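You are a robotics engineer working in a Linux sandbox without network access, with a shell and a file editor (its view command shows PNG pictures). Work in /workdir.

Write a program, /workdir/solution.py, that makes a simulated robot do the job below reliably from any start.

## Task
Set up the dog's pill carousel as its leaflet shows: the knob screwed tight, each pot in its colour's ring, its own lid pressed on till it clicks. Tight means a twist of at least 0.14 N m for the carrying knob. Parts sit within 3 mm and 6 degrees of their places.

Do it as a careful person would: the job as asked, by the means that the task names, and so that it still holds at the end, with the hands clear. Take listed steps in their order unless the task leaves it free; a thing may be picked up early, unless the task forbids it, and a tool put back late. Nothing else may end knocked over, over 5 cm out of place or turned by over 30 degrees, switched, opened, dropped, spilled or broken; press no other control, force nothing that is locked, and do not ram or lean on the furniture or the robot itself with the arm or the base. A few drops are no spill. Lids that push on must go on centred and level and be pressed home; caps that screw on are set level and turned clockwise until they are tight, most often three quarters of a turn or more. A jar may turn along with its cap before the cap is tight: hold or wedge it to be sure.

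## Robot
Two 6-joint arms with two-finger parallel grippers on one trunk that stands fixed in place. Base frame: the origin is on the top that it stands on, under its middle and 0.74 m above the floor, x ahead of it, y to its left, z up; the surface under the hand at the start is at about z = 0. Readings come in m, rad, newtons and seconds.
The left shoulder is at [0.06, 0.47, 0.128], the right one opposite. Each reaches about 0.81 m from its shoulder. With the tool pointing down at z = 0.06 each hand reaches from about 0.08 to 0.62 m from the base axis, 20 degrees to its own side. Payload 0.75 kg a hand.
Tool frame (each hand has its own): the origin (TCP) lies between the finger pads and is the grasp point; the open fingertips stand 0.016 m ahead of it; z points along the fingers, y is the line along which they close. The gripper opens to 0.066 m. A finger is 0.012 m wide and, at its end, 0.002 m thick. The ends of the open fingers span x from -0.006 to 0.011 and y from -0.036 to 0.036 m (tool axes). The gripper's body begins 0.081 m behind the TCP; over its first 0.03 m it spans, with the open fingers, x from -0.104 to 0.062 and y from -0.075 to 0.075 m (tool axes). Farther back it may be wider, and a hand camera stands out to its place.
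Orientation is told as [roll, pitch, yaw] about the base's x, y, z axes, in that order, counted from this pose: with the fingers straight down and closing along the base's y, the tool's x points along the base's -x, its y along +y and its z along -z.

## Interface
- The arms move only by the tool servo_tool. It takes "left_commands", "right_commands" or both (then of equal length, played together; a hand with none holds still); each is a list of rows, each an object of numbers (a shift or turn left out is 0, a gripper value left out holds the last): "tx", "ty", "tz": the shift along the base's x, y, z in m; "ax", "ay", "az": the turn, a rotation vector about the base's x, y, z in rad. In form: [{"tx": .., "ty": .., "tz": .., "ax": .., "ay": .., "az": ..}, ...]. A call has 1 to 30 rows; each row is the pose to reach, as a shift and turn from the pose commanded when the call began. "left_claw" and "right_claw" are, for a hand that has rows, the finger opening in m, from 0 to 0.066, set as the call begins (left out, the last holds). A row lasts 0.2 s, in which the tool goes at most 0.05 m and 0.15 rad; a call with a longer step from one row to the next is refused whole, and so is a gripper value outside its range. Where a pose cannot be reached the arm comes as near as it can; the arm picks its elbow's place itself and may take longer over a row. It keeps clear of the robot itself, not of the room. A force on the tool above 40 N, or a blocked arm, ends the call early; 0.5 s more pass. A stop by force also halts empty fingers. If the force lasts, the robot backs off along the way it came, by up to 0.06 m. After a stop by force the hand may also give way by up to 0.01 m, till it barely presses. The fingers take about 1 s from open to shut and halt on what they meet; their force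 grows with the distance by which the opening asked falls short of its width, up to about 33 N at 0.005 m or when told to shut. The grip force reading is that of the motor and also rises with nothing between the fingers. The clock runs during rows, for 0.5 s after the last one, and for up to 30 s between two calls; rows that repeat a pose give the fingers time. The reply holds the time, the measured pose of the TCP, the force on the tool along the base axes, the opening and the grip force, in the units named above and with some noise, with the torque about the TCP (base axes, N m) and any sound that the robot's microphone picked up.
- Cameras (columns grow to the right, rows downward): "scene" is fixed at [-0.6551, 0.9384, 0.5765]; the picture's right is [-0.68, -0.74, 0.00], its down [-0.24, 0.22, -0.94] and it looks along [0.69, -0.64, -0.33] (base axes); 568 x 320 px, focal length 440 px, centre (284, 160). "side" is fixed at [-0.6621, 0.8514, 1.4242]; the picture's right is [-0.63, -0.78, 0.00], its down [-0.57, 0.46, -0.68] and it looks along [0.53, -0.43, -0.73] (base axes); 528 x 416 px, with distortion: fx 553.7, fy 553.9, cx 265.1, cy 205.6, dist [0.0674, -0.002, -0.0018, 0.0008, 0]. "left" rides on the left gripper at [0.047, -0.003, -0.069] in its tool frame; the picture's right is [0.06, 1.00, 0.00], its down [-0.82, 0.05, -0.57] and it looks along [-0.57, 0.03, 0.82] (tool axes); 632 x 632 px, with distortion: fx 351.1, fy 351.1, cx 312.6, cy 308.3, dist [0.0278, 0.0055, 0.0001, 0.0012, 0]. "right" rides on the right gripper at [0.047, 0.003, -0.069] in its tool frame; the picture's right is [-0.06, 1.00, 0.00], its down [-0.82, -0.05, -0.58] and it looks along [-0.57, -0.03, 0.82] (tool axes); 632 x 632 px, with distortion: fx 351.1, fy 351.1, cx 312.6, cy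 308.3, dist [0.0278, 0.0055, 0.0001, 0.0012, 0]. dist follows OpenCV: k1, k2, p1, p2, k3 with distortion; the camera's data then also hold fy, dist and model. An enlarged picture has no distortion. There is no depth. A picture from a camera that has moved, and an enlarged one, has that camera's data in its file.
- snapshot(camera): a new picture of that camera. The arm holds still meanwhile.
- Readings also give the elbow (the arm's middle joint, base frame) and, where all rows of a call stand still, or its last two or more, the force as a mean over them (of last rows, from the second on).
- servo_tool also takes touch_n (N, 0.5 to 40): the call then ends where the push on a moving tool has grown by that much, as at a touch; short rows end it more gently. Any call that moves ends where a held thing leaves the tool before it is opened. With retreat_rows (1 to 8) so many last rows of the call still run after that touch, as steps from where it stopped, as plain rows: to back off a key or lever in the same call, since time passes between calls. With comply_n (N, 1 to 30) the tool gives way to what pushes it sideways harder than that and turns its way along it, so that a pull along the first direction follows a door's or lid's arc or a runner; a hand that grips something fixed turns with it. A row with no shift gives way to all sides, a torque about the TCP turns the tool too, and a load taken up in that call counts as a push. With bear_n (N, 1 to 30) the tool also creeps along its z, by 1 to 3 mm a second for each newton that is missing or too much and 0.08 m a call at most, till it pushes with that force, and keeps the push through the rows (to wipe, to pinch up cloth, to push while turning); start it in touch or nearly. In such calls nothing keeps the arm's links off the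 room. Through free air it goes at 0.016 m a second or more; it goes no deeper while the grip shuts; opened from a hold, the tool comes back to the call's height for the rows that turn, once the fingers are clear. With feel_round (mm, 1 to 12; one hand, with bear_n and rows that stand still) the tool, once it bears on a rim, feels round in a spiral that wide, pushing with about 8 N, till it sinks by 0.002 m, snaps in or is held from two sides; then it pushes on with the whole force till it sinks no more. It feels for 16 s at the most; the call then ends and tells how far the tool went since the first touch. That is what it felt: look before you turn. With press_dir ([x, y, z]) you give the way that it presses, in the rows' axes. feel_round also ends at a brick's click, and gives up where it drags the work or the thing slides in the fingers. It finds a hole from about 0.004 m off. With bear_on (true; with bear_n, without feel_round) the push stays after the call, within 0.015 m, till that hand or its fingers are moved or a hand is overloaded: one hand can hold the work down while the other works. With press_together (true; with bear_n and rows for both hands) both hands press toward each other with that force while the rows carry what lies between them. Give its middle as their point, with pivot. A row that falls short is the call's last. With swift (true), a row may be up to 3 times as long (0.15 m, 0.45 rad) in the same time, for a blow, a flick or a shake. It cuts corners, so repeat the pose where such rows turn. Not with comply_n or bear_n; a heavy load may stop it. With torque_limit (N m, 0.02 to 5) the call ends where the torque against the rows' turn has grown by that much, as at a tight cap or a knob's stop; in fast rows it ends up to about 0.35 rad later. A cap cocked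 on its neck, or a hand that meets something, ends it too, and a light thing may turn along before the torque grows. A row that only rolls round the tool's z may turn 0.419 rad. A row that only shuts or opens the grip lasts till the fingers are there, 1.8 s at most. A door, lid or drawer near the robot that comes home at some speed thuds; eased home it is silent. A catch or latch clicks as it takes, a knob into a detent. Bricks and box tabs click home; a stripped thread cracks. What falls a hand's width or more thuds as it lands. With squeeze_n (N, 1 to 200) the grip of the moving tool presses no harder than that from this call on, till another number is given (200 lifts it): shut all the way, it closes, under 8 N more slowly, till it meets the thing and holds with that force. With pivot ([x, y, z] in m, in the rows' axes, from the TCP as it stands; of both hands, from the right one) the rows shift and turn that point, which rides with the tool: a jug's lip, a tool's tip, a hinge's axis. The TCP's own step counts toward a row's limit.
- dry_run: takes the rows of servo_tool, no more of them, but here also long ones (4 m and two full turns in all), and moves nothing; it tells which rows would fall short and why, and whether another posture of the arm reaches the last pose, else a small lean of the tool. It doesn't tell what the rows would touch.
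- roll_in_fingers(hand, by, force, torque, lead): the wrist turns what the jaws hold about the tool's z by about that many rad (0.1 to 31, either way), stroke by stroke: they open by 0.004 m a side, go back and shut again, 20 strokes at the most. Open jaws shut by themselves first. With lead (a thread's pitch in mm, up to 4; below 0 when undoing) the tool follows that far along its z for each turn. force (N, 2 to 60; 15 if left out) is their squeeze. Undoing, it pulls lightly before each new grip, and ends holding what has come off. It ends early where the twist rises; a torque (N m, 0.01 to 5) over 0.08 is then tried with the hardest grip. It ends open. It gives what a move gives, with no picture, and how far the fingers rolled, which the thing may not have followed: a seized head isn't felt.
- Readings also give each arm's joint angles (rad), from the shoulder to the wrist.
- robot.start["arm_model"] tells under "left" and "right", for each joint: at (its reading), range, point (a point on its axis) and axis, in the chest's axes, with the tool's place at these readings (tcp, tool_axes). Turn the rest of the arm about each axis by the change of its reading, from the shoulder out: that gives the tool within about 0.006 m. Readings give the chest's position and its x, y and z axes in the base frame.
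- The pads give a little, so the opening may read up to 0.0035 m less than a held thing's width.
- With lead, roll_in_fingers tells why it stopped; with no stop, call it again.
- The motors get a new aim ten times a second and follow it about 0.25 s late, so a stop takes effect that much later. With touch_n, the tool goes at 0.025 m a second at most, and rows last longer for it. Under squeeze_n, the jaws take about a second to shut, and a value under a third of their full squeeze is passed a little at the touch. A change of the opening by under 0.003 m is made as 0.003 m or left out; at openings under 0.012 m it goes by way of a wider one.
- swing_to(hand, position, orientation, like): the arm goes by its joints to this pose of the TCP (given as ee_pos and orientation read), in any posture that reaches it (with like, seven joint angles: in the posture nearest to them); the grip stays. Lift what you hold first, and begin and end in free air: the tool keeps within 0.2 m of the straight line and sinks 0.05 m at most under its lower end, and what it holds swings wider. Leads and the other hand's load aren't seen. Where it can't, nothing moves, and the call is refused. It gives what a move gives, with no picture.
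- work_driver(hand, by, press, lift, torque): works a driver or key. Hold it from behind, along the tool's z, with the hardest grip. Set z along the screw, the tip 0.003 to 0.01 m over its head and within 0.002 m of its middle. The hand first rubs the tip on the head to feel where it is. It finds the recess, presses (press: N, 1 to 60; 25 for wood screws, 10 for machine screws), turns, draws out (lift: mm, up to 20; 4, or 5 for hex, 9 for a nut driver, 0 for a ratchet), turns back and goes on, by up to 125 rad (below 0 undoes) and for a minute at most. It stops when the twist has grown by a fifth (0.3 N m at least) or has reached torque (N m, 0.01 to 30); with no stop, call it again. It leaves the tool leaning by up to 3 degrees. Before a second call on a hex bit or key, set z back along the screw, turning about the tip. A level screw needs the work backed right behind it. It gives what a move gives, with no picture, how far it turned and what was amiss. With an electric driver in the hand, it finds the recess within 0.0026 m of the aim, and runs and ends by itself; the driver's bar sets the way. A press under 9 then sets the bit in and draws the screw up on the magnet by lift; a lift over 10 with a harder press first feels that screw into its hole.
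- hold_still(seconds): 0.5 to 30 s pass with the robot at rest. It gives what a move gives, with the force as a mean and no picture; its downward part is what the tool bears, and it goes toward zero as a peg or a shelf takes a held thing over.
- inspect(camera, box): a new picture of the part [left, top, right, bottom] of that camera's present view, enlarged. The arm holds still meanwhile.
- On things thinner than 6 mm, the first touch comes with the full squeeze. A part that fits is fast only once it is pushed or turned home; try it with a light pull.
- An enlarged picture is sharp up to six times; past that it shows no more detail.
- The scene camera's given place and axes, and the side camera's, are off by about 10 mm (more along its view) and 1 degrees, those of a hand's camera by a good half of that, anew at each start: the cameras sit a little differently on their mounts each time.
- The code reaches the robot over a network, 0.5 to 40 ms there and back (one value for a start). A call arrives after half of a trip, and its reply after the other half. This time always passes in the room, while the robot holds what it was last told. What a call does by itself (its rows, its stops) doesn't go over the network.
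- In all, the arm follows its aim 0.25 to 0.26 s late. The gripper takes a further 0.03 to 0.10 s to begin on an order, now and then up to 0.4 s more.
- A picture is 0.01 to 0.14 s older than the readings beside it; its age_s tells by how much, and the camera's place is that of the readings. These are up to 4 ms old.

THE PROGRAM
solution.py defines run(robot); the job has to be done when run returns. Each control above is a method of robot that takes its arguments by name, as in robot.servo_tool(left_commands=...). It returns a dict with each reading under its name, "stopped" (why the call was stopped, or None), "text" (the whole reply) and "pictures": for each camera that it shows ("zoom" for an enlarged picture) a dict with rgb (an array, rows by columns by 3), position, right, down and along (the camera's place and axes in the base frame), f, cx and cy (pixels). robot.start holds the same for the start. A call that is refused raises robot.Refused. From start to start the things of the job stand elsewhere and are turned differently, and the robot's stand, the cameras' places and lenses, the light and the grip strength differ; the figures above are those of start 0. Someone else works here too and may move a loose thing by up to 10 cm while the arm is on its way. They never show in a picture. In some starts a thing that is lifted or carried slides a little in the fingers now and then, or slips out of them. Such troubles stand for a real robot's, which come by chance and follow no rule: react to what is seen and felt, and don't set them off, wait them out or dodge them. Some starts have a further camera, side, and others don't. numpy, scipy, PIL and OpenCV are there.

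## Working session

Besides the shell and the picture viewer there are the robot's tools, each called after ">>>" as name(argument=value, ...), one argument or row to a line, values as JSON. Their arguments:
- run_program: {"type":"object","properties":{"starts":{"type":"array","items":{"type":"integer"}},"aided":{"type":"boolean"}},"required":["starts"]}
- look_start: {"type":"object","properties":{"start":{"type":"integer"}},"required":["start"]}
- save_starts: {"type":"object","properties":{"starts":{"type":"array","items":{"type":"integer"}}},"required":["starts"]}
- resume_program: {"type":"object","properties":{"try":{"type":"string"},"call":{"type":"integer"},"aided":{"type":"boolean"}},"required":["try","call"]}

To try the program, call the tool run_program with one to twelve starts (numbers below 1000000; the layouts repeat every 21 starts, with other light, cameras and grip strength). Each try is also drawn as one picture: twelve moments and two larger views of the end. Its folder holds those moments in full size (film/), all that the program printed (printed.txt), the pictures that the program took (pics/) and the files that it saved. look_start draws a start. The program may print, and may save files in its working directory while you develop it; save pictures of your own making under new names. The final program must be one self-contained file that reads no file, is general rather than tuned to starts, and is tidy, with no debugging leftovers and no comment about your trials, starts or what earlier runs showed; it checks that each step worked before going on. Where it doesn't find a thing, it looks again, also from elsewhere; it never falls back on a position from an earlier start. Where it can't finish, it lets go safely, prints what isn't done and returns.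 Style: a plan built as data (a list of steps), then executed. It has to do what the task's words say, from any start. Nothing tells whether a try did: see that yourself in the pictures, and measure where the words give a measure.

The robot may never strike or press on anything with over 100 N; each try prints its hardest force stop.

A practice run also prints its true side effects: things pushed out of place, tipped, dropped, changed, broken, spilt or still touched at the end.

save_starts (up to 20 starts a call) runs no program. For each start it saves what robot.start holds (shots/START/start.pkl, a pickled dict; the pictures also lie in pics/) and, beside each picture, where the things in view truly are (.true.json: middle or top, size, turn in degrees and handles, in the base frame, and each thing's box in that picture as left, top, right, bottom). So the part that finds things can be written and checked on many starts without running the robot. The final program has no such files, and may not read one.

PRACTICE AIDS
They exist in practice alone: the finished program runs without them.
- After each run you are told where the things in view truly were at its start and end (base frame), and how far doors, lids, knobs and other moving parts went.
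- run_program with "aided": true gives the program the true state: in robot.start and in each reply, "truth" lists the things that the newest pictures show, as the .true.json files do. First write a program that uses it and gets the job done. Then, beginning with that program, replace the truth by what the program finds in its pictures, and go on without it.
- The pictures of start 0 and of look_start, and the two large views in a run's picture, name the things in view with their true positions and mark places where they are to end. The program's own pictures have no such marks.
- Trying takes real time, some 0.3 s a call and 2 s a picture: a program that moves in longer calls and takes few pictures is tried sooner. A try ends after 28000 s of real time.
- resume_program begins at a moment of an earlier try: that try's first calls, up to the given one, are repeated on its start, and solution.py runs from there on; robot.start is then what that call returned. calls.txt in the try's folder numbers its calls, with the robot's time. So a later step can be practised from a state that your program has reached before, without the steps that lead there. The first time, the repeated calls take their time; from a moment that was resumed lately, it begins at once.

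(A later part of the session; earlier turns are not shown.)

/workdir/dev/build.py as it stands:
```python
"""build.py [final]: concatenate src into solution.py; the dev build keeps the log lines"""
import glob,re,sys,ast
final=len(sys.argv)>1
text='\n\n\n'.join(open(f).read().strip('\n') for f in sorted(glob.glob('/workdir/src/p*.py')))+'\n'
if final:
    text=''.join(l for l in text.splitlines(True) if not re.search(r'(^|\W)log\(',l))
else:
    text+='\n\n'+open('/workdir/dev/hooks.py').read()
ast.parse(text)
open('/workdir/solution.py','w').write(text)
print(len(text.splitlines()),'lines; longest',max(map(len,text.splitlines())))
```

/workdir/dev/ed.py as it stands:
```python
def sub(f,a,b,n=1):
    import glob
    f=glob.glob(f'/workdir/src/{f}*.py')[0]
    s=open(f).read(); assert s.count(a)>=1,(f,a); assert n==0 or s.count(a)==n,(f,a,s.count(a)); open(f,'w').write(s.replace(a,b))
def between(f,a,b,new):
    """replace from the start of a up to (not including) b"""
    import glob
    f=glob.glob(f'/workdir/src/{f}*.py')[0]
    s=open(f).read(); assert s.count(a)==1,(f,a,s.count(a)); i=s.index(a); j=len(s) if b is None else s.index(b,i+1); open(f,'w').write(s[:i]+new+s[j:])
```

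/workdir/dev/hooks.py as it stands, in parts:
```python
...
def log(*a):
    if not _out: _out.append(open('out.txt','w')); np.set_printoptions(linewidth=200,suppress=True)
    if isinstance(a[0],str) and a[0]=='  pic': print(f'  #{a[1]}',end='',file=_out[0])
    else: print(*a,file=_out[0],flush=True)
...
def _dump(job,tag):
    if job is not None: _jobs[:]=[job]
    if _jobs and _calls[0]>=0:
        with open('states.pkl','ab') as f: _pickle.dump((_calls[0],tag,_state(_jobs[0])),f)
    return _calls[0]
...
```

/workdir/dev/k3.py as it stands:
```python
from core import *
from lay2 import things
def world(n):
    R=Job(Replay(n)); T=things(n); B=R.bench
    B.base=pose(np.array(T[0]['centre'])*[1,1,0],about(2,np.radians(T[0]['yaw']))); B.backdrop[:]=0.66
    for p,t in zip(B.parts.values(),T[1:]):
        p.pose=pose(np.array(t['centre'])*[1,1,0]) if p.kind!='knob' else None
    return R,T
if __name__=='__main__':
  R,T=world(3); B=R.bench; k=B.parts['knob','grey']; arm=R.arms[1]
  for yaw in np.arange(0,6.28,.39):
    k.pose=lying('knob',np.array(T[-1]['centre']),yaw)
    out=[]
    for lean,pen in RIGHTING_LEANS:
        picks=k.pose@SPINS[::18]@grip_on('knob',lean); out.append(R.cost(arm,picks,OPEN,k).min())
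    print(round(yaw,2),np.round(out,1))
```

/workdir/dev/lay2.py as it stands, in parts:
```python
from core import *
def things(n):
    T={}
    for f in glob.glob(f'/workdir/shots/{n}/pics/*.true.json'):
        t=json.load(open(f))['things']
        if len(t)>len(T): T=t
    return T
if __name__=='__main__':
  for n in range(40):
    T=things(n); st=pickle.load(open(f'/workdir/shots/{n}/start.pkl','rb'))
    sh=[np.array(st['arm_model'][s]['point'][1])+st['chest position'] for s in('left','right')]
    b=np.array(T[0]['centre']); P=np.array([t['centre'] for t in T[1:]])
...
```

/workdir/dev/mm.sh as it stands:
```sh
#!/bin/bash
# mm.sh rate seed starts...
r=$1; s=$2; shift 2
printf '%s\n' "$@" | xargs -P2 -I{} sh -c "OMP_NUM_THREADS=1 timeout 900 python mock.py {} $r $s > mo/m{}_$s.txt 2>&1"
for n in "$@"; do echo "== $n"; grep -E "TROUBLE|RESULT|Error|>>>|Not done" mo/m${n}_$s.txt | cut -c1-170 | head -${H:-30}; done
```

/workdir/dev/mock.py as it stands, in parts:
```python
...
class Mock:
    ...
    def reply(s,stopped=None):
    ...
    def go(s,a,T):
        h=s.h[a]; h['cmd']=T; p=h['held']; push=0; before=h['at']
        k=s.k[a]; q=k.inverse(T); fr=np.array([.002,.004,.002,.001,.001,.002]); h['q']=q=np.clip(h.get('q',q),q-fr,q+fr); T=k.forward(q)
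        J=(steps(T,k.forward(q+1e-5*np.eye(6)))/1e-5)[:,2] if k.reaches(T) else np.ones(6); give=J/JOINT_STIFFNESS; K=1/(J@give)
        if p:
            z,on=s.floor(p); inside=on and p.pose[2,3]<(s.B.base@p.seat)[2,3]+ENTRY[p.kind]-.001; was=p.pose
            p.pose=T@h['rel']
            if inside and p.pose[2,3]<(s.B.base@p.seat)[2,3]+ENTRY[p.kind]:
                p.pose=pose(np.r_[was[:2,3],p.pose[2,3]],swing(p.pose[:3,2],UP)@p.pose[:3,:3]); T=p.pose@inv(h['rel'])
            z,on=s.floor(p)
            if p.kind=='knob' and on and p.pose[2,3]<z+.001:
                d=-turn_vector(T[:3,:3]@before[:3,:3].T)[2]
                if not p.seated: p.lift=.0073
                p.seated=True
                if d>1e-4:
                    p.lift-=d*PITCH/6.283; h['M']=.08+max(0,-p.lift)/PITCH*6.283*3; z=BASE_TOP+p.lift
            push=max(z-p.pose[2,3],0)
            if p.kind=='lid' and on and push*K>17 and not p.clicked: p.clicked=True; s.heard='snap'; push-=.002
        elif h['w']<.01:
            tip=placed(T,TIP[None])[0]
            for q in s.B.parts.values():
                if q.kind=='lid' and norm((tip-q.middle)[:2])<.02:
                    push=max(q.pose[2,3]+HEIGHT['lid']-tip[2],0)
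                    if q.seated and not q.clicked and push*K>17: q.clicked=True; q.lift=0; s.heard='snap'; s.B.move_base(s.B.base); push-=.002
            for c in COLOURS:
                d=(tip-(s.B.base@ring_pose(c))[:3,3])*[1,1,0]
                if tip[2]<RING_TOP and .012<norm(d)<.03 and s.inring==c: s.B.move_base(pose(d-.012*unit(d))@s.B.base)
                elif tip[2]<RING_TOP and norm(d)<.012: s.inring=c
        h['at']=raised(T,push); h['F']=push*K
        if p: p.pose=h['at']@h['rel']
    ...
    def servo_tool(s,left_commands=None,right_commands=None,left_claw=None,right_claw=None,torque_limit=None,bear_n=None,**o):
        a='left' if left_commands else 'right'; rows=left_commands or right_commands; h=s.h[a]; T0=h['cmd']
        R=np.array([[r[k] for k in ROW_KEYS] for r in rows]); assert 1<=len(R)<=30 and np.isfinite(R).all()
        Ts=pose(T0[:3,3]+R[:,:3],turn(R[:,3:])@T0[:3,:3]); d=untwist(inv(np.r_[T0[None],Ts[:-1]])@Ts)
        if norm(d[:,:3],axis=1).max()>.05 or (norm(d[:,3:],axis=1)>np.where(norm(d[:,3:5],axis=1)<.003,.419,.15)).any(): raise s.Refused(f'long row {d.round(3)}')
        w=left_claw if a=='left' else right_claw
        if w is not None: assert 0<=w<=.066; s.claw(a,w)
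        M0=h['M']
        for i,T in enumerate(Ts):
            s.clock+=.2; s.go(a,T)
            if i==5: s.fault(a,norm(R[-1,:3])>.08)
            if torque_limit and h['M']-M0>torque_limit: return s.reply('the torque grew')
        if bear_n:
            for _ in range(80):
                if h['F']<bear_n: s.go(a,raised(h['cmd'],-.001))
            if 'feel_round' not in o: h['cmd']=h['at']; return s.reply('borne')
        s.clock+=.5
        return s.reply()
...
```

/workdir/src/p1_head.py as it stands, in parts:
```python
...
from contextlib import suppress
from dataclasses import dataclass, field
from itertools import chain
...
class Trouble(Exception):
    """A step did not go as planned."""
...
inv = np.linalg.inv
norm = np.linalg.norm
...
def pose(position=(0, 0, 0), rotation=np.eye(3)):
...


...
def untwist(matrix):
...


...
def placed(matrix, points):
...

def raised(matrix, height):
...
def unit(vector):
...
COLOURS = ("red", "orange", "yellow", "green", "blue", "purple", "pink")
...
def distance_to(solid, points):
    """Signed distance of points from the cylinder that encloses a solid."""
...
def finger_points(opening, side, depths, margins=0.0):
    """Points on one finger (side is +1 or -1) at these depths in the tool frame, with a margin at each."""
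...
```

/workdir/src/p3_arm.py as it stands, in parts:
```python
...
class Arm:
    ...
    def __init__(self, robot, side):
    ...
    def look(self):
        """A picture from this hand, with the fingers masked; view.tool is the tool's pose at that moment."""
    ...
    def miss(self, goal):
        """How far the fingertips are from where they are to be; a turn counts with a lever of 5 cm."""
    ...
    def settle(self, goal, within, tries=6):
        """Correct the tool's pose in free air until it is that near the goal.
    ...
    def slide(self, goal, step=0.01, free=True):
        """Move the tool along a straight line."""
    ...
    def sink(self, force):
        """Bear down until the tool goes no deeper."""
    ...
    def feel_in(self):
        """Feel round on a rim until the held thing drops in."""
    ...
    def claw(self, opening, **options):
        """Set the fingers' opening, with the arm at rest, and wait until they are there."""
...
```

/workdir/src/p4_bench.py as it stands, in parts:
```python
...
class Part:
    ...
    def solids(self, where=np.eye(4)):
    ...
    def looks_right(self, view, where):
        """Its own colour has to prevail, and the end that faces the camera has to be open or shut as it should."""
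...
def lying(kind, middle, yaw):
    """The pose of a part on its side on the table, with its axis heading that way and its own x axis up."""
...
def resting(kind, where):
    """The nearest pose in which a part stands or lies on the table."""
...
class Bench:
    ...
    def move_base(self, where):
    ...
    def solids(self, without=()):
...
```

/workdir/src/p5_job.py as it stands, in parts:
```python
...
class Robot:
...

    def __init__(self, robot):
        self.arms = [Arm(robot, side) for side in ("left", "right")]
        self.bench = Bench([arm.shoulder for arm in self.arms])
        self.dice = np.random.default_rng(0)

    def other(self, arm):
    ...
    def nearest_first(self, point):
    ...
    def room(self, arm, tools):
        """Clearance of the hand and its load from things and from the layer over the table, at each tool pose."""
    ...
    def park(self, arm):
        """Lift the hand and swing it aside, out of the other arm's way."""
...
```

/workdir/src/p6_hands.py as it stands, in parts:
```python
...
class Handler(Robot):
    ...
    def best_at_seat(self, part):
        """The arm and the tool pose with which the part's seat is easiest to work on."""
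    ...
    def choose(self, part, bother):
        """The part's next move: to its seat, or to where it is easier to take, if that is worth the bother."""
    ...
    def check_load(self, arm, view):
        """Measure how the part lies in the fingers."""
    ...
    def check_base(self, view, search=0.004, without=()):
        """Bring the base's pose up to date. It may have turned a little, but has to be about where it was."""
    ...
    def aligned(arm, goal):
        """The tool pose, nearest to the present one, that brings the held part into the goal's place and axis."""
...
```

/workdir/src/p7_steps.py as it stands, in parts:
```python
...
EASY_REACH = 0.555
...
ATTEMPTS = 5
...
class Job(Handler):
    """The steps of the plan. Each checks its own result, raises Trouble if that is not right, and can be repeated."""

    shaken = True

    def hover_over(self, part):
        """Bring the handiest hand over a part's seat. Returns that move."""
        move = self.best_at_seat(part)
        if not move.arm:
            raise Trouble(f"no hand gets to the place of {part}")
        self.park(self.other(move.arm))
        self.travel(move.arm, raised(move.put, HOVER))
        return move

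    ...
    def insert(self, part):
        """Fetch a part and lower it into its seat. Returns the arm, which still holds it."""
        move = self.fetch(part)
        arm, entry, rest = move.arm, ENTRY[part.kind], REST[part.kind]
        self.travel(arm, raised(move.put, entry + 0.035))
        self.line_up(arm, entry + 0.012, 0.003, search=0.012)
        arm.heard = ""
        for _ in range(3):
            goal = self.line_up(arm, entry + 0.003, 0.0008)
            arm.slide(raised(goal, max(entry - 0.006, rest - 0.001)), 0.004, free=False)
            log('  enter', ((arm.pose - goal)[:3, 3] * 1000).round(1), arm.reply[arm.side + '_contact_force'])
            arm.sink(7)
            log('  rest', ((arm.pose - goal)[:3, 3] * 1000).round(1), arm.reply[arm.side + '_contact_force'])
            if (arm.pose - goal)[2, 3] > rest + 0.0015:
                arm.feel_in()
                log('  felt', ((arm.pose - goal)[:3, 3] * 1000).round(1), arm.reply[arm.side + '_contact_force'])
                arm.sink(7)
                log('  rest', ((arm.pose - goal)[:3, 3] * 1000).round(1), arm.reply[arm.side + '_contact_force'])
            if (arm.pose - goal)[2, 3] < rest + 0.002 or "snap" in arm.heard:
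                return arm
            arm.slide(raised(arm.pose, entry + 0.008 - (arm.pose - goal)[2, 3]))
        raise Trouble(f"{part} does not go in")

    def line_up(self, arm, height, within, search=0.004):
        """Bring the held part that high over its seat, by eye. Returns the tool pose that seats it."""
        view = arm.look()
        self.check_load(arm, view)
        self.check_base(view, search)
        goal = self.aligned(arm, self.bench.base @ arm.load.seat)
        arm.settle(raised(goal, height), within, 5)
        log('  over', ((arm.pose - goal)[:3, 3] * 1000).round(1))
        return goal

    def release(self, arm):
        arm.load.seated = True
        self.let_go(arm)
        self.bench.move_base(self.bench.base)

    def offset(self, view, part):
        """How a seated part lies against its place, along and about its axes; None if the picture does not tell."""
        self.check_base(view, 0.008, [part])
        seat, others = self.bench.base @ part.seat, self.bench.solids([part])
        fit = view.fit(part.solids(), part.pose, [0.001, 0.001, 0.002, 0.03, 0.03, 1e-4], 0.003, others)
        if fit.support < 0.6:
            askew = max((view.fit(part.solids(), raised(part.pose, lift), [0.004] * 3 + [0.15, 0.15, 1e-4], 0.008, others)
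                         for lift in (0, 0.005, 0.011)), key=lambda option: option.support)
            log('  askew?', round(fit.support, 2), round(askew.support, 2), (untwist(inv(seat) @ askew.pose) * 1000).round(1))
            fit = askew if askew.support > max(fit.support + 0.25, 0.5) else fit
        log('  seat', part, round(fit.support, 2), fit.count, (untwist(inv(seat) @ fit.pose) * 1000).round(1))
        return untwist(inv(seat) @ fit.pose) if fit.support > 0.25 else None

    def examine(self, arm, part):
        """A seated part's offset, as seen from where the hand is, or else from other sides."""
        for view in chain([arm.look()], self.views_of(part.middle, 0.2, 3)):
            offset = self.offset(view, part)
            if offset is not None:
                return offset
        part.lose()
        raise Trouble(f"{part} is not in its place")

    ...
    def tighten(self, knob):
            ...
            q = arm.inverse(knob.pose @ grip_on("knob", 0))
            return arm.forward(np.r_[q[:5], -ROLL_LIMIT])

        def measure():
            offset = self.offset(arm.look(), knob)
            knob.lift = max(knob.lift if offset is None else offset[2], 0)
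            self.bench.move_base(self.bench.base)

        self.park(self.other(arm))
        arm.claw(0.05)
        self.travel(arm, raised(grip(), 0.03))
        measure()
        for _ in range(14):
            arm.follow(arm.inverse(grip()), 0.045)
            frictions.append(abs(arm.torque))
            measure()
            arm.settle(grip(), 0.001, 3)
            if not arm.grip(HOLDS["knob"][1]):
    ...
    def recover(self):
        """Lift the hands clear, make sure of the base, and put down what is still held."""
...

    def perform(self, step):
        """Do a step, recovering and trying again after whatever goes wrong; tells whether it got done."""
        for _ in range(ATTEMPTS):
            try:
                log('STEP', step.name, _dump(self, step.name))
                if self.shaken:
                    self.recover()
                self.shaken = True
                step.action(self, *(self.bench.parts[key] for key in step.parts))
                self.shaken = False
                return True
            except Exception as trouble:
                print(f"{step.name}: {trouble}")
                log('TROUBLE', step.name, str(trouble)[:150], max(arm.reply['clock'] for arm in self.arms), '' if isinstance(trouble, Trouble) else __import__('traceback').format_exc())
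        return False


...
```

```bash
cd /workdir/dev; cat > e31.py <<'EOF'
from ed import *
between('p7','''        arm.heard = ""
        for _ in range(3):
            goal = self.line_up''','''    def release(self''','''        arm.heard = ""
        for attempt in range(4):
            goal = self.line_up(arm, entry + 0.003, 0.0008)
            arm.slide(raised(goal, max(entry - 0.006, rest - 0.001)), 0.004, free=False)
            log('  enter', ((arm.pose - goal)[:3, 3] * 1000).round(1), arm.reply[arm.side + '_contact_force'])
            arm.sink(7)
            aside, above = norm((arm.pose - goal)[:2, 3]), (arm.pose - goal)[2, 3]
            log('  rest', ((arm.pose - goal)[:3, 3] * 1000).round(1), arm.reply[arm.side + '_contact_force'])
            if above > rest + 0.0015 and "snap" not in arm.heard and aside < 0.0015 * (1 + attempt):
                arm.feel_in()
                log('  felt', ((arm.pose - goal)[:3, 3] * 1000).round(1), arm.reply[arm.side + '_contact_force'])
                arm.sink(7)
                aside, above = norm((arm.pose - goal)[:2, 3]), (arm.pose - goal)[2, 3]
                log('  rest', ((arm.pose - goal)[:3, 3] * 1000).round(1), arm.reply[arm.side + '_contact_force'])
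            if (above < rest + 0.002 and aside < 0.005) or "snap" in arm.heard:
                return arm
            arm.slide(raised(arm.pose, entry + 0.01 - above))
        raise Trouble(f"{part} does not go in")

    def line_up(self, arm, height, within, search=0.004):
        """Bring the held part that high over its seat, by eye. Returns the tool pose that seats it."""
        view = arm.look()
        self.check_load(arm, view)
        self.check_base(view, search)
        goal = self.aligned(arm, self.bench.base @ arm.load.seat)
        arm.settle(raised(goal, height), within, 5)
        log('  over', ((arm.pose - goal)[:3, 3] * 1000).round(1))
        if arm.miss(raised(goal, height)) > within + 0.004:
            raise Trouble(f"{arm.load} does not get over its place")
        return goal

''')
between('p7','''    def offset(self, view, part):''','''    def examine(self''','''    def offset(self, view, part):
        """How a seated pot or lid lies against its place, along and about its axes; None if the picture does not tell."""
        self.check_base(view, 0.008, [part])
        seat, others = self.bench.base @ part.seat, self.bench.solids([part])
        fit = view.fit(part.solids(), part.pose, [0.001, 0.001, 0.002, 0.03, 0.03, 1e-4], 0.003, others)
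        if fit.support < 0.6:
            askew = max((view.fit(part.solids(), raised(part.pose, lift), [0.004] * 3 + [0.15, 0.15, 1e-4], 0.008, others)
                         for lift in (0, 0.005, 0.011)), key=lambda option: option.support)
            log('  askew?', round(fit.support, 2), round(askew.support, 2), (untwist(inv(seat) @ askew.pose) * 1000).round(1))
            fit = askew if askew.support > max(fit.support + 0.25, 0.5) else fit
        log('  seat', part, round(fit.support, 2), fit.count, (untwist(inv(seat) @ fit.pose) * 1000).round(1), part.looks_right(view, fit.pose))
        if fit.support > 0.25 and (part.kind == "pot" or part.clicked or part.looks_right(view, fit.pose)):
            return untwist(inv(seat) @ fit.pose)
        return None

''')
between('p7','''        def measure():
''','''        self.park(self.other(arm))
        arm.claw(0.05)''','''        def measure():
            view = arm.look()
            self.check_base(view, 0.008, [knob])
            fit = view.fit(knob.solids(), knob.pose, [0.0003, 0.0003, 0.002, 0.003, 0.003, 1e-4], 0.003)
            log('  knob', round(fit.support, 2), fit.count, 'lift', round(knob.lift * 1000, 1), (untwist(inv(self.bench.base @ knob.seat) @ fit.pose) * 1000).round(1))
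            if fit.support > 0.25:
                knob.lift = max((inv(self.bench.base @ knob.seat) @ fit.pose)[2, 3], 0)
            self.bench.move_base(self.bench.base)

''')
between('p7','''    def perform(self, step):''',None,'''    def round_order(self):
        """The colours in turn round the base, ending at the handiest ring, since the last one has the least room."""
        if "survey the table" in self.undone:
            return COLOURS

        def awkwardness(colour):
            move = self.best_at_seat(self.bench.parts["lid", colour])
            return move.cost + 3 * abs(norm((move.put[:3, 3] - move.arm.shoulder)[:2]) - 0.38) if move.arm else np.inf

        first = 1 + np.argmin([awkwardness(colour) for colour in COLOURS])
        return COLOURS[first:] + COLOURS[:first]

    def perform(self, step):
        """Do a step, recovering and trying again after whatever goes wrong; tells whether it got done."""
        for _ in range(ATTEMPTS):
            try:
                log('STEP', step.name, _dump(self, step.name))
                if self.shaken:
                    self.recover()
                self.shaken = True
                step.action(self, *(self.bench.parts[key] for key in step.parts))
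                self.shaken = False
                return True
            except Exception as trouble:
                print(f"{step.name}: {trouble}")
                log('TROUBLE', step.name, str(trouble)[:150], max(arm.reply['clock'] for arm in self.arms), '' if isinstance(trouble, Trouble) else __import__('traceback').format_exc())
        return False

    def execute(self, plan):
        for step in plan:
            if step.needs in self.undone or not self.perform(step):
                self.undone.append(step.name)


Step = namedtuple("Step", "name action parts needs", defaults=((), None))
OPENING_STEPS = [
    Step("calibrate the arms", Job.calibrate_arms),
    Step("survey the table", Job.survey, (), "calibrate the arms"),
    Step("have the base within reach", Job.draw_base_near, (), "survey the table"),
    Step("screw the knob tight", Job.fit_knob, [("knob", "grey")], "survey the table"),
]


def closing_steps(colours):
    return [
        *(Step(f"seat the {c} pot", Job.seat_pot, [("pot", c)], "survey the table") for c in colours),
        *(Step(f"press the {c} lid on", Job.close_lid, [("lid", c)], f"seat the {c} pot") for c in colours),
        *(Step(f"check the {c} pot and lid", Job.close_lid, [("lid", c)], f"press the {c} lid on") for c in colours),
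        Step("take the hands clear", Job.stand_back),
    ]


def run(robot):
    job = Job(robot)
    job.execute(OPENING_STEPS)
    job.execute(closing_steps(job.round_order()))
    print("Not done: " + "; ".join(job.undone) if job.undone else "The pill carousel is set up.")
    log('END', job.undone)
''')
sub('p7','''    shaken = True

''','''    def __init__(self, robot):
        super().__init__(robot)
        self.shaken, self.undone = True, []

''')
EOF
python e31.py
cat > plansim.py <<'EOF'
"""walk through the plan with true positions, teleporting the parts"""
from k3 import *
import sys,io,contextlib
for n in map(int,sys.argv[1:]):
    R,T=world(n); B=R.bench; k=B.parts['knob','grey']
    k.pose=lying('knob',np.array(T[-1]['centre']),np.radians(T[-1]['yaw']))
    sh=R.nearest_first(B.base[:3,3])[0].shoulder; way=(sh-B.base[:3,3])*[1,1,0]
    if norm(way)>EASY_REACH: B.base=pose(unit(way)*(norm(way)-EASY_REACH+.02))@B.base
    out=[]; t0=time.time()
    def parts():
        yield k
        o=R.round_order(); out.append(o[-1])
        for kind in('pot','lid'):
            for c in o: yield B.parts[kind,c]
    for p in parts():
        s=''
        for bother in (0.8,2,4,8,16):
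            with contextlib.redirect_stdout(io.StringIO()): m=R.choose(p,bother)
            if not m.arm: s+='NONE'; break
            s+=m.arm.side[0].upper() if m.seating else m.arm.side[0]
            grip=inv(p.pose)@m.pick
            if m.seating:
                s+=f'{m.cost:.1f}'+(f'/{np.arccos(min(1,-grip[2,2])):.2f}' if grip[2,2]>-.999 else '')
                if p.kind!='knob':
                    pts=placed(m.put,np.vstack([finger_points(m.span,sd,np.linspace(.016,-.07,40)) for sd in(1,-1)]))
                    kg=min(distance_to(x,pts).min() for x in k.solids(k.pose)); ng=min([1]+[distance_to(x,pts).min() for x in B.solids([p,k])[8:] if x.colour!=p.colour])
                    if kg<.009 or ng<.005: s+=f'[k{kg*1000:.0f},n{ng*1000:.0f}]'
                break
            if m.cost>1: s+=f'({m.cost:.1f})'
            p.pose=resting(p.kind,m.put@inv(grip))
        p.seated=True; B.move_base(B.base); out.append(s)
    print(n,' '.join(out),round(time.time()-t0),flush=True)
EOF
export OMP_NUM_THREADS=1; (python plansim.py $(seq 0 10) > a.txt 2>&1 & python plansim.py $(seq 11 20) > b.txt 2>&1; wait); cat a.txt b.txt
```

```text
0 rR0.0 blue R1.7/0.16 lR0.9 lR0.8 lR0.8 lR0.8 R0.8 R0.8 R1.4/0.16 R0.7 R1.4/0.16 R0.5 R0.5 R0.4 R1.9[k22,n4] 6
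1 rR0.0 orange L1.5/0.16 R1.1 R0.8 lR0.8 lR0.8 lR0.8 R0.8 R0.6 R0.5 R0.5 R0.5 R0.5 R1.4/0.16 R2.2[k23,n4] 5
2 r(1.7)r(1.0)R0.0 purple R0.7 lR0.8 R0.8 lR0.9 R0.9 R0.8 R1.6/0.16 R0.5 R0.6 R0.6 R1.0 R0.5 R0.5 R2.0[k21,n4] 5
3 rrR0.0 yellow lR1.4/0.08 L1.1 L0.8 L1.7/0.16 R0.8 lR0.8 lR0.8 R0.4 R0.8 R0.6 R0.7 R0.6 R0.8/0.08 R2.0[k21,n4] 5
4 rR0.0 pink R2.7/0.40 L0.8 l(1.4)L1.1 lR1.5/0.08 lR1.4/0.08 R0.8 lR0.8 R0.8/0.08 R0.6 R1.0 R0.5 R0.5 R0.5 R2.1[k20,n4] 6
5 r(1.2)L0.1 purple L0.8 L1.2 lR0.8 L1.4/0.08 L0.8 L0.8 L1.8/0.24 rL0.5 rL0.9/0.08 R1.2/0.24 R0.5 R0.4 R0.9 rL2.0[k21,n4] 7
6 rR0.0 yellow lR0.8 L0.8 L0.8 L1.6/0.16 lR0.8 lR0.8 lR0.8 R0.4 R1.0/0.16 R0.7 R0.7 R0.6 R0.5 R2.0[k21,n4] 5
7 rR0.0 yellow L0.9 L0.8 L0.8 L0.9 lR1.1 lR1.1 R1.8/0.24 R0.5 R0.6 R1.0 R0.6 R0.6 R0.5 R2.5/0.08[k17,n4] 6
8 rR0.0 yellow R1.1/0.08 L0.8 L0.8 L0.8 lR1.7/0.16 lR0.8 lR0.8 R0.5 R0.6 R1.0 R1.2/0.08 R0.6 R0.5 R2.0[k21,n4] 6
9 rL0.2 pink L0.8 rL0.8 L1.9/0.16 lR1.0 L1.5/0.08 L0.8 L0.8 rL0.5 rL0.6 R2.2/0.24 R0.4 R0.5 L0.5 rL2.1[k20,n4] 7
10 rR0.0 yellow L0.8 R0.8 L0.8 L0.8 lR0.8 R1.1/0.08 lR1.7/0.16 R0.5 R0.6 R0.7 R1.5/0.16 R1.5/0.16 R0.5 R2.0[k21,n4] 5
11 rR0.0 blue lR0.7 L1.3 L0.8 R2.6/0.40 L0.9 lR0.8 lR0.8 R0.5 R0.6 R0.6 R0.9/0.08 R0.6 R0.5 R2.5/0.32[k40,n4] 5
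12 rR0.0 yellow lR0.8 L0.8 L0.8 R0.9 lR0.8 lR0.8 lR0.8 R0.4 L0.6 R0.7 R0.7 R0.6 R0.5 R2.0[k21,n4] 6
13 r(1.5)rR0.0 blue L0.7 R0.9 lR0.8 lR0.8 lR0.8 lR0.8 R0.8 R0.6 R1.5/0.16 R0.6 R2.8/0.24 R0.5 R0.5 R1.9[k22,n4] 6
14 r(1.8)R0.0 green L1.9/0.16 L0.8 L0.8 lR0.8 lR0.8 lR0.8 lR0.8 R0.5 L0.5 R1.3/0.16 R0.6 R0.5 R1.3/0.16 R1.9[k22,n4] 7
15 rR0.0 yellow L2.0/0.24 R0.8 L0.8 L1.3 lR0.8 lR0.8 lR0.8 R0.4 R0.5 R1.3/0.16 R1.1/0.08 R0.6 R0.5 R2.9/0.24[k9,n5] 6
16 rR0.0 pink lR0.8 L1.3/0.08 L1.5/0.16 R1.6/0.08 lR0.8 lR0.8 lR0.8 R0.5 R0.6 R1.0 R1.0/0.08 R0.5 R0.8/0.08 R2.1[k20,n4] 5
17 rR0.0 yellow lR1.0 L0.8 L0.8 L0.8 lR1.1 lR1.1 lR1.1 R0.4 R0.5 R0.7 R0.7 R0.6 R0.6 R2.0[k21,n4] 5
18 rR0.0 pink lR0.8 R0.8 R1.7/0.16 lR2.0/0.16 lR1.0 lR0.8 lR0.8 R0.5 R0.6 R1.6/0.16 R1.7/0.16 R0.8 R0.5 R2.1[k20,n4] 6
19 rl(1.6)L0.0 yellow L0.8 L0.8 L0.8 L0.8 L0.9 L1.2 L1.2 R0.5 R0.6 R2.0/0.16[k19,n4] R0.6 R1.2/0.16 R0.5 R2.3[k21,n4] 4
20 rR0.4 green R1.5/0.16 L1.7/0.16 L2.7/0.40 lR2.1/0.16 lR1.0 lR0.8 lR0.8 R0.4 R1.3/0.16 R2.6/0.16 R2.4/0.16 R0.9 R0.7 R2.9/0.24[k10,n4] 6
```

```bash
cd /workdir/dev; cat > e32.py <<'EOF'
from ed import *
between('p7','''        def awkwardness(colour):''','''        return COLOURS[first:]''','''        finished = copy(self)
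        finished.bench = deepcopy(self.bench)
        for part in finished.bench.parts.values():
            part.seated = True
        first = 1 + np.argmin([finished.best_at_seat(finished.bench.parts["lid", colour]).cost for colour in COLOURS])
''')
sub('p7','''            return COLOURS

        finished''','''            return COLOURS
        finished''')
sub('p1','from dataclasses','from copy import copy, deepcopy\nfrom dataclasses')
EOF
python e32.py; export OMP_NUM_THREADS=1; (python plansim.py $(seq 0 10) > a.txt 2>&1 & python plansim.py $(seq 11 20) > b.txt 2>&1; wait); cat a.txt b.txt
```

```text
0 rR0.0 green R0.8 R1.7/0.16 lR0.9 lR0.8 lR0.8 lR0.8 R0.8 R0.5 R1.6/0.16 R0.7 R1.4/0.16 R0.5 R0.5 R1.9[k22,n4] 7
1 rR0.0 green R0.8 lR0.8 lR0.8 lR0.8 R0.8 L1.5/0.16 R1.1 R0.5 R0.5 R0.5 R1.4/0.16 R0.6 R1.0 R2.0[k22,n4] 7
2 r(1.7)r(1.0)R0.0 green R0.8 R1.6/0.16 R0.8 lR0.8 R0.8 lR0.9 R1.0 R0.5 R0.5 R0.5 R0.6 R0.6 R1.0 R2.0[k22,n4] 6
3 rrR0.0 green L1.0 L0.8 L1.7/0.16 R0.8 lR0.8 lR0.8 lR0.8 R0.7 R0.6 R0.7 R0.6 R0.8/0.08 R0.5 R1.9[k22,n4] 6
4 rR0.0 green lR1.4/0.08 R0.8 lR0.8 R2.7/0.40 L0.8 l(1.4)R0.9 lR0.9 R0.5 R0.5 R0.5 R0.9/0.08 R0.6 R1.0 R2.0[k22,n4] 7
5 r(1.2)L0.1 blue L1.8/0.24 L0.8 L1.2 lR0.8 L1.4/0.08 L0.8 L0.8 rL0.5 rL0.6 rL0.9/0.08 R1.2/0.24 R0.5 R0.4 R2.3[k22,n4] 8
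6 rR0.0 green L0.8 L0.8 L1.6/0.16 lR0.8 lR0.8 lR0.8 lR0.8 R1.0/0.16 R0.7 R0.7 R0.6 R0.5 R0.5 R1.9[k22,n4] 6
7 rR0.0 blue L0.7 L0.9 lR1.1 lR1.1 R1.8/0.24 L0.9 L0.8 R0.6 R0.6 R0.6 R0.5 R0.9/0.08 R0.5 R1.9[k22,n4] 7
8 rR0.0 green L0.8 L0.8 L0.8 lR0.8 lR0.8 lR0.8 R1.2/0.08 R0.5 R1.0 R1.2/0.08 R0.6 R0.5 R0.5 R1.9[k22,n4] 7
9 rL0.2 blue L0.8 L0.8 L0.8 rL0.8 L1.9/0.16 lR1.0 L1.5/0.08 R0.5 rL0.5 rL0.6 rL0.6 R2.2/0.24 R0.4 R1.9[k22,n4] 7
10 rR0.0 blue L0.7 L0.8 lR0.8 R1.1/0.08 lR1.7/0.16 L0.8 R0.8 R0.6 R1.5/0.16 R1.5/0.16 R0.5 R0.5 R0.5 R1.9[k22,n4] 7
11 rR0.0 blue lR0.7 L1.3 L0.8 R2.6/0.40 L0.9 lR0.8 lR0.8 R0.5 R0.6 R0.6 R0.9/0.08 R0.6 R0.5 R2.5/0.32[k40,n4] 7
12 rR0.0 green L0.8 L0.8 R0.9 lR0.8 lR0.8 lR0.8 lR0.8 L0.6 R0.7 R0.7 R0.6 R0.5 R0.5 R1.9[k22,n4] 7
13 r(1.5)rR0.0 green R0.8 L0.8 R0.9 lR0.8 lR0.8 lR0.8 lR0.8 R0.5 R1.0 R1.5/0.16 R0.6 R2.8/0.24 R0.5 R1.9[k22,n4] 8
14 r(1.8)R0.0 blue L0.7 L0.8 lR0.8 lR0.8 lR0.8 lR0.8 L2.0/0.16 L0.5 R1.3/0.16 R0.6 R0.5 R1.3/0.16 R0.5 R1.9[k22,n4] 8
15 rR0.0 green R0.8 L0.8 L1.3 lR0.8 lR0.8 lR0.8 L2.4/0.24 R0.4 R1.3/0.16 R1.1/0.08 R0.6 R0.5 R1.3/0.16 R1.9[k22,n4] 7
16 rR0.0 blue lR0.8 lR0.8 lR0.8 L1.3/0.08 L1.5/0.16 R1.6/0.08 lR0.8 R0.8/0.08 R0.5 R0.6 R0.6 R1.0 R1.0/0.08 R2.0[k22,n4] 7
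17 rR0.0 green L0.8 L0.8 L0.8 lR1.1 lR1.1 lR1.0 lR1.1 R0.4 R0.7 R0.7 R0.6 R0.6 R0.5 R1.9[k22,n4] 7
18 rR0.0 purple lR0.7 lR0.8 R0.8 R1.7/0.16 lR2.0/0.16 lR1.0 lR0.8 R0.5 R0.6 R0.6 R1.6/0.16 R1.7/0.16 R0.8 R2.0[k21,n4] 7
19 rl(1.6)L0.0 green L0.8 L0.8 L0.8 L0.9 L1.2 L1.2 L0.8 R0.5 R2.0/0.16[k19,n4] R0.6 R1.2/0.16 R0.5 R0.7/0.08 R1.9[k22,n4] 6
20 rR0.4 green R1.5/0.16 L1.7/0.16 L2.7/0.40 lR2.1/0.16 lR1.0 lR0.8 lR0.8 R0.4 R1.3/0.16 R2.6/0.16 R2.4/0.16 R0.9 R0.7 R2.9/0.24[k10,n4] 6
```

```bash
cd /workdir/dev; sed -i "s/if 'feel_round' not in o: h\['cmd'\]=h\['at'\]; return s.reply('borne')/h['cmd']=h['at']/" mock.py; sed -i "s/fr=np.array(\[.002,.004,.002,.001,.001,.002\]); h\['q'\]=q=np.clip(h.get('q',q),q-fr,q+fr)/lv=.306*np.sin(q[1])+.25*np.sin(q[1]+q[2]); q=q+[0,.044*lv,.011*np.sin(q[1]+q[2]),0,0,0]; fr=np.array([.004,.024*lv,.006,.001,.001,.003]); h['q']=q=np.clip(h.get('q',q),q-fr,q+fr)/" mock.py; H=8 ./mm.sh 0.05 1 20 3; grep -c settle mo/m20_1.txt; grep -E "over|enter" mo/m20_1.txt | head -12
```

```text
== 20
>>> drop the purple pot side [0.418 0.109 0.085]
TROUBLE seat the purple pot the purple pot has slipped 467.9 
>>> drop the green pot side [0.348 0.09  0.066]
TROUBLE seat the green pot the green pot has slipped 774.5 
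RESULT ['20', '0.05', '1'] [] 1166 62
== 3
>>> drop the purple pot over [0.243 0.065 0.082]
TROUBLE seat the purple pot the purple pot has slipped 477.9 
TROUBLE seat the purple pot the purple pot is not where it was 498.5 
>>> slide the green pot
RESULT ['3', '0.05', '1'] [] 1080 57
122
  over [-0.3  0.2 24.1]
  over [-0.2  0.3 15. ]
  enter [-0.3  0.1  7.5] [0, 0, np.float64(1.0)]
  over [-0.2  0.3 24.7]
  over [-0.2  0.1 15.2]
  enter [-0.2  0.2  6. ] [0, 0, np.float64(0.0)]
  over [-0.1  0.2 24.9]
  over [-0.2  0.2 15.2]
  enter [-0.2  0.2  6. ] [0, 0, np.float64(0.0)]
  over [ 0.3 -0.2 24.7]
  over [ 0.  -0.2 15.2]
  enter [-0.1 -0.1  6. ] [0, 0, np.float64(0.0)]
```

```bash
cd /workdir; python dev/build.py; python -c "import solution"
```

```text
1874 lines; longest 342
```

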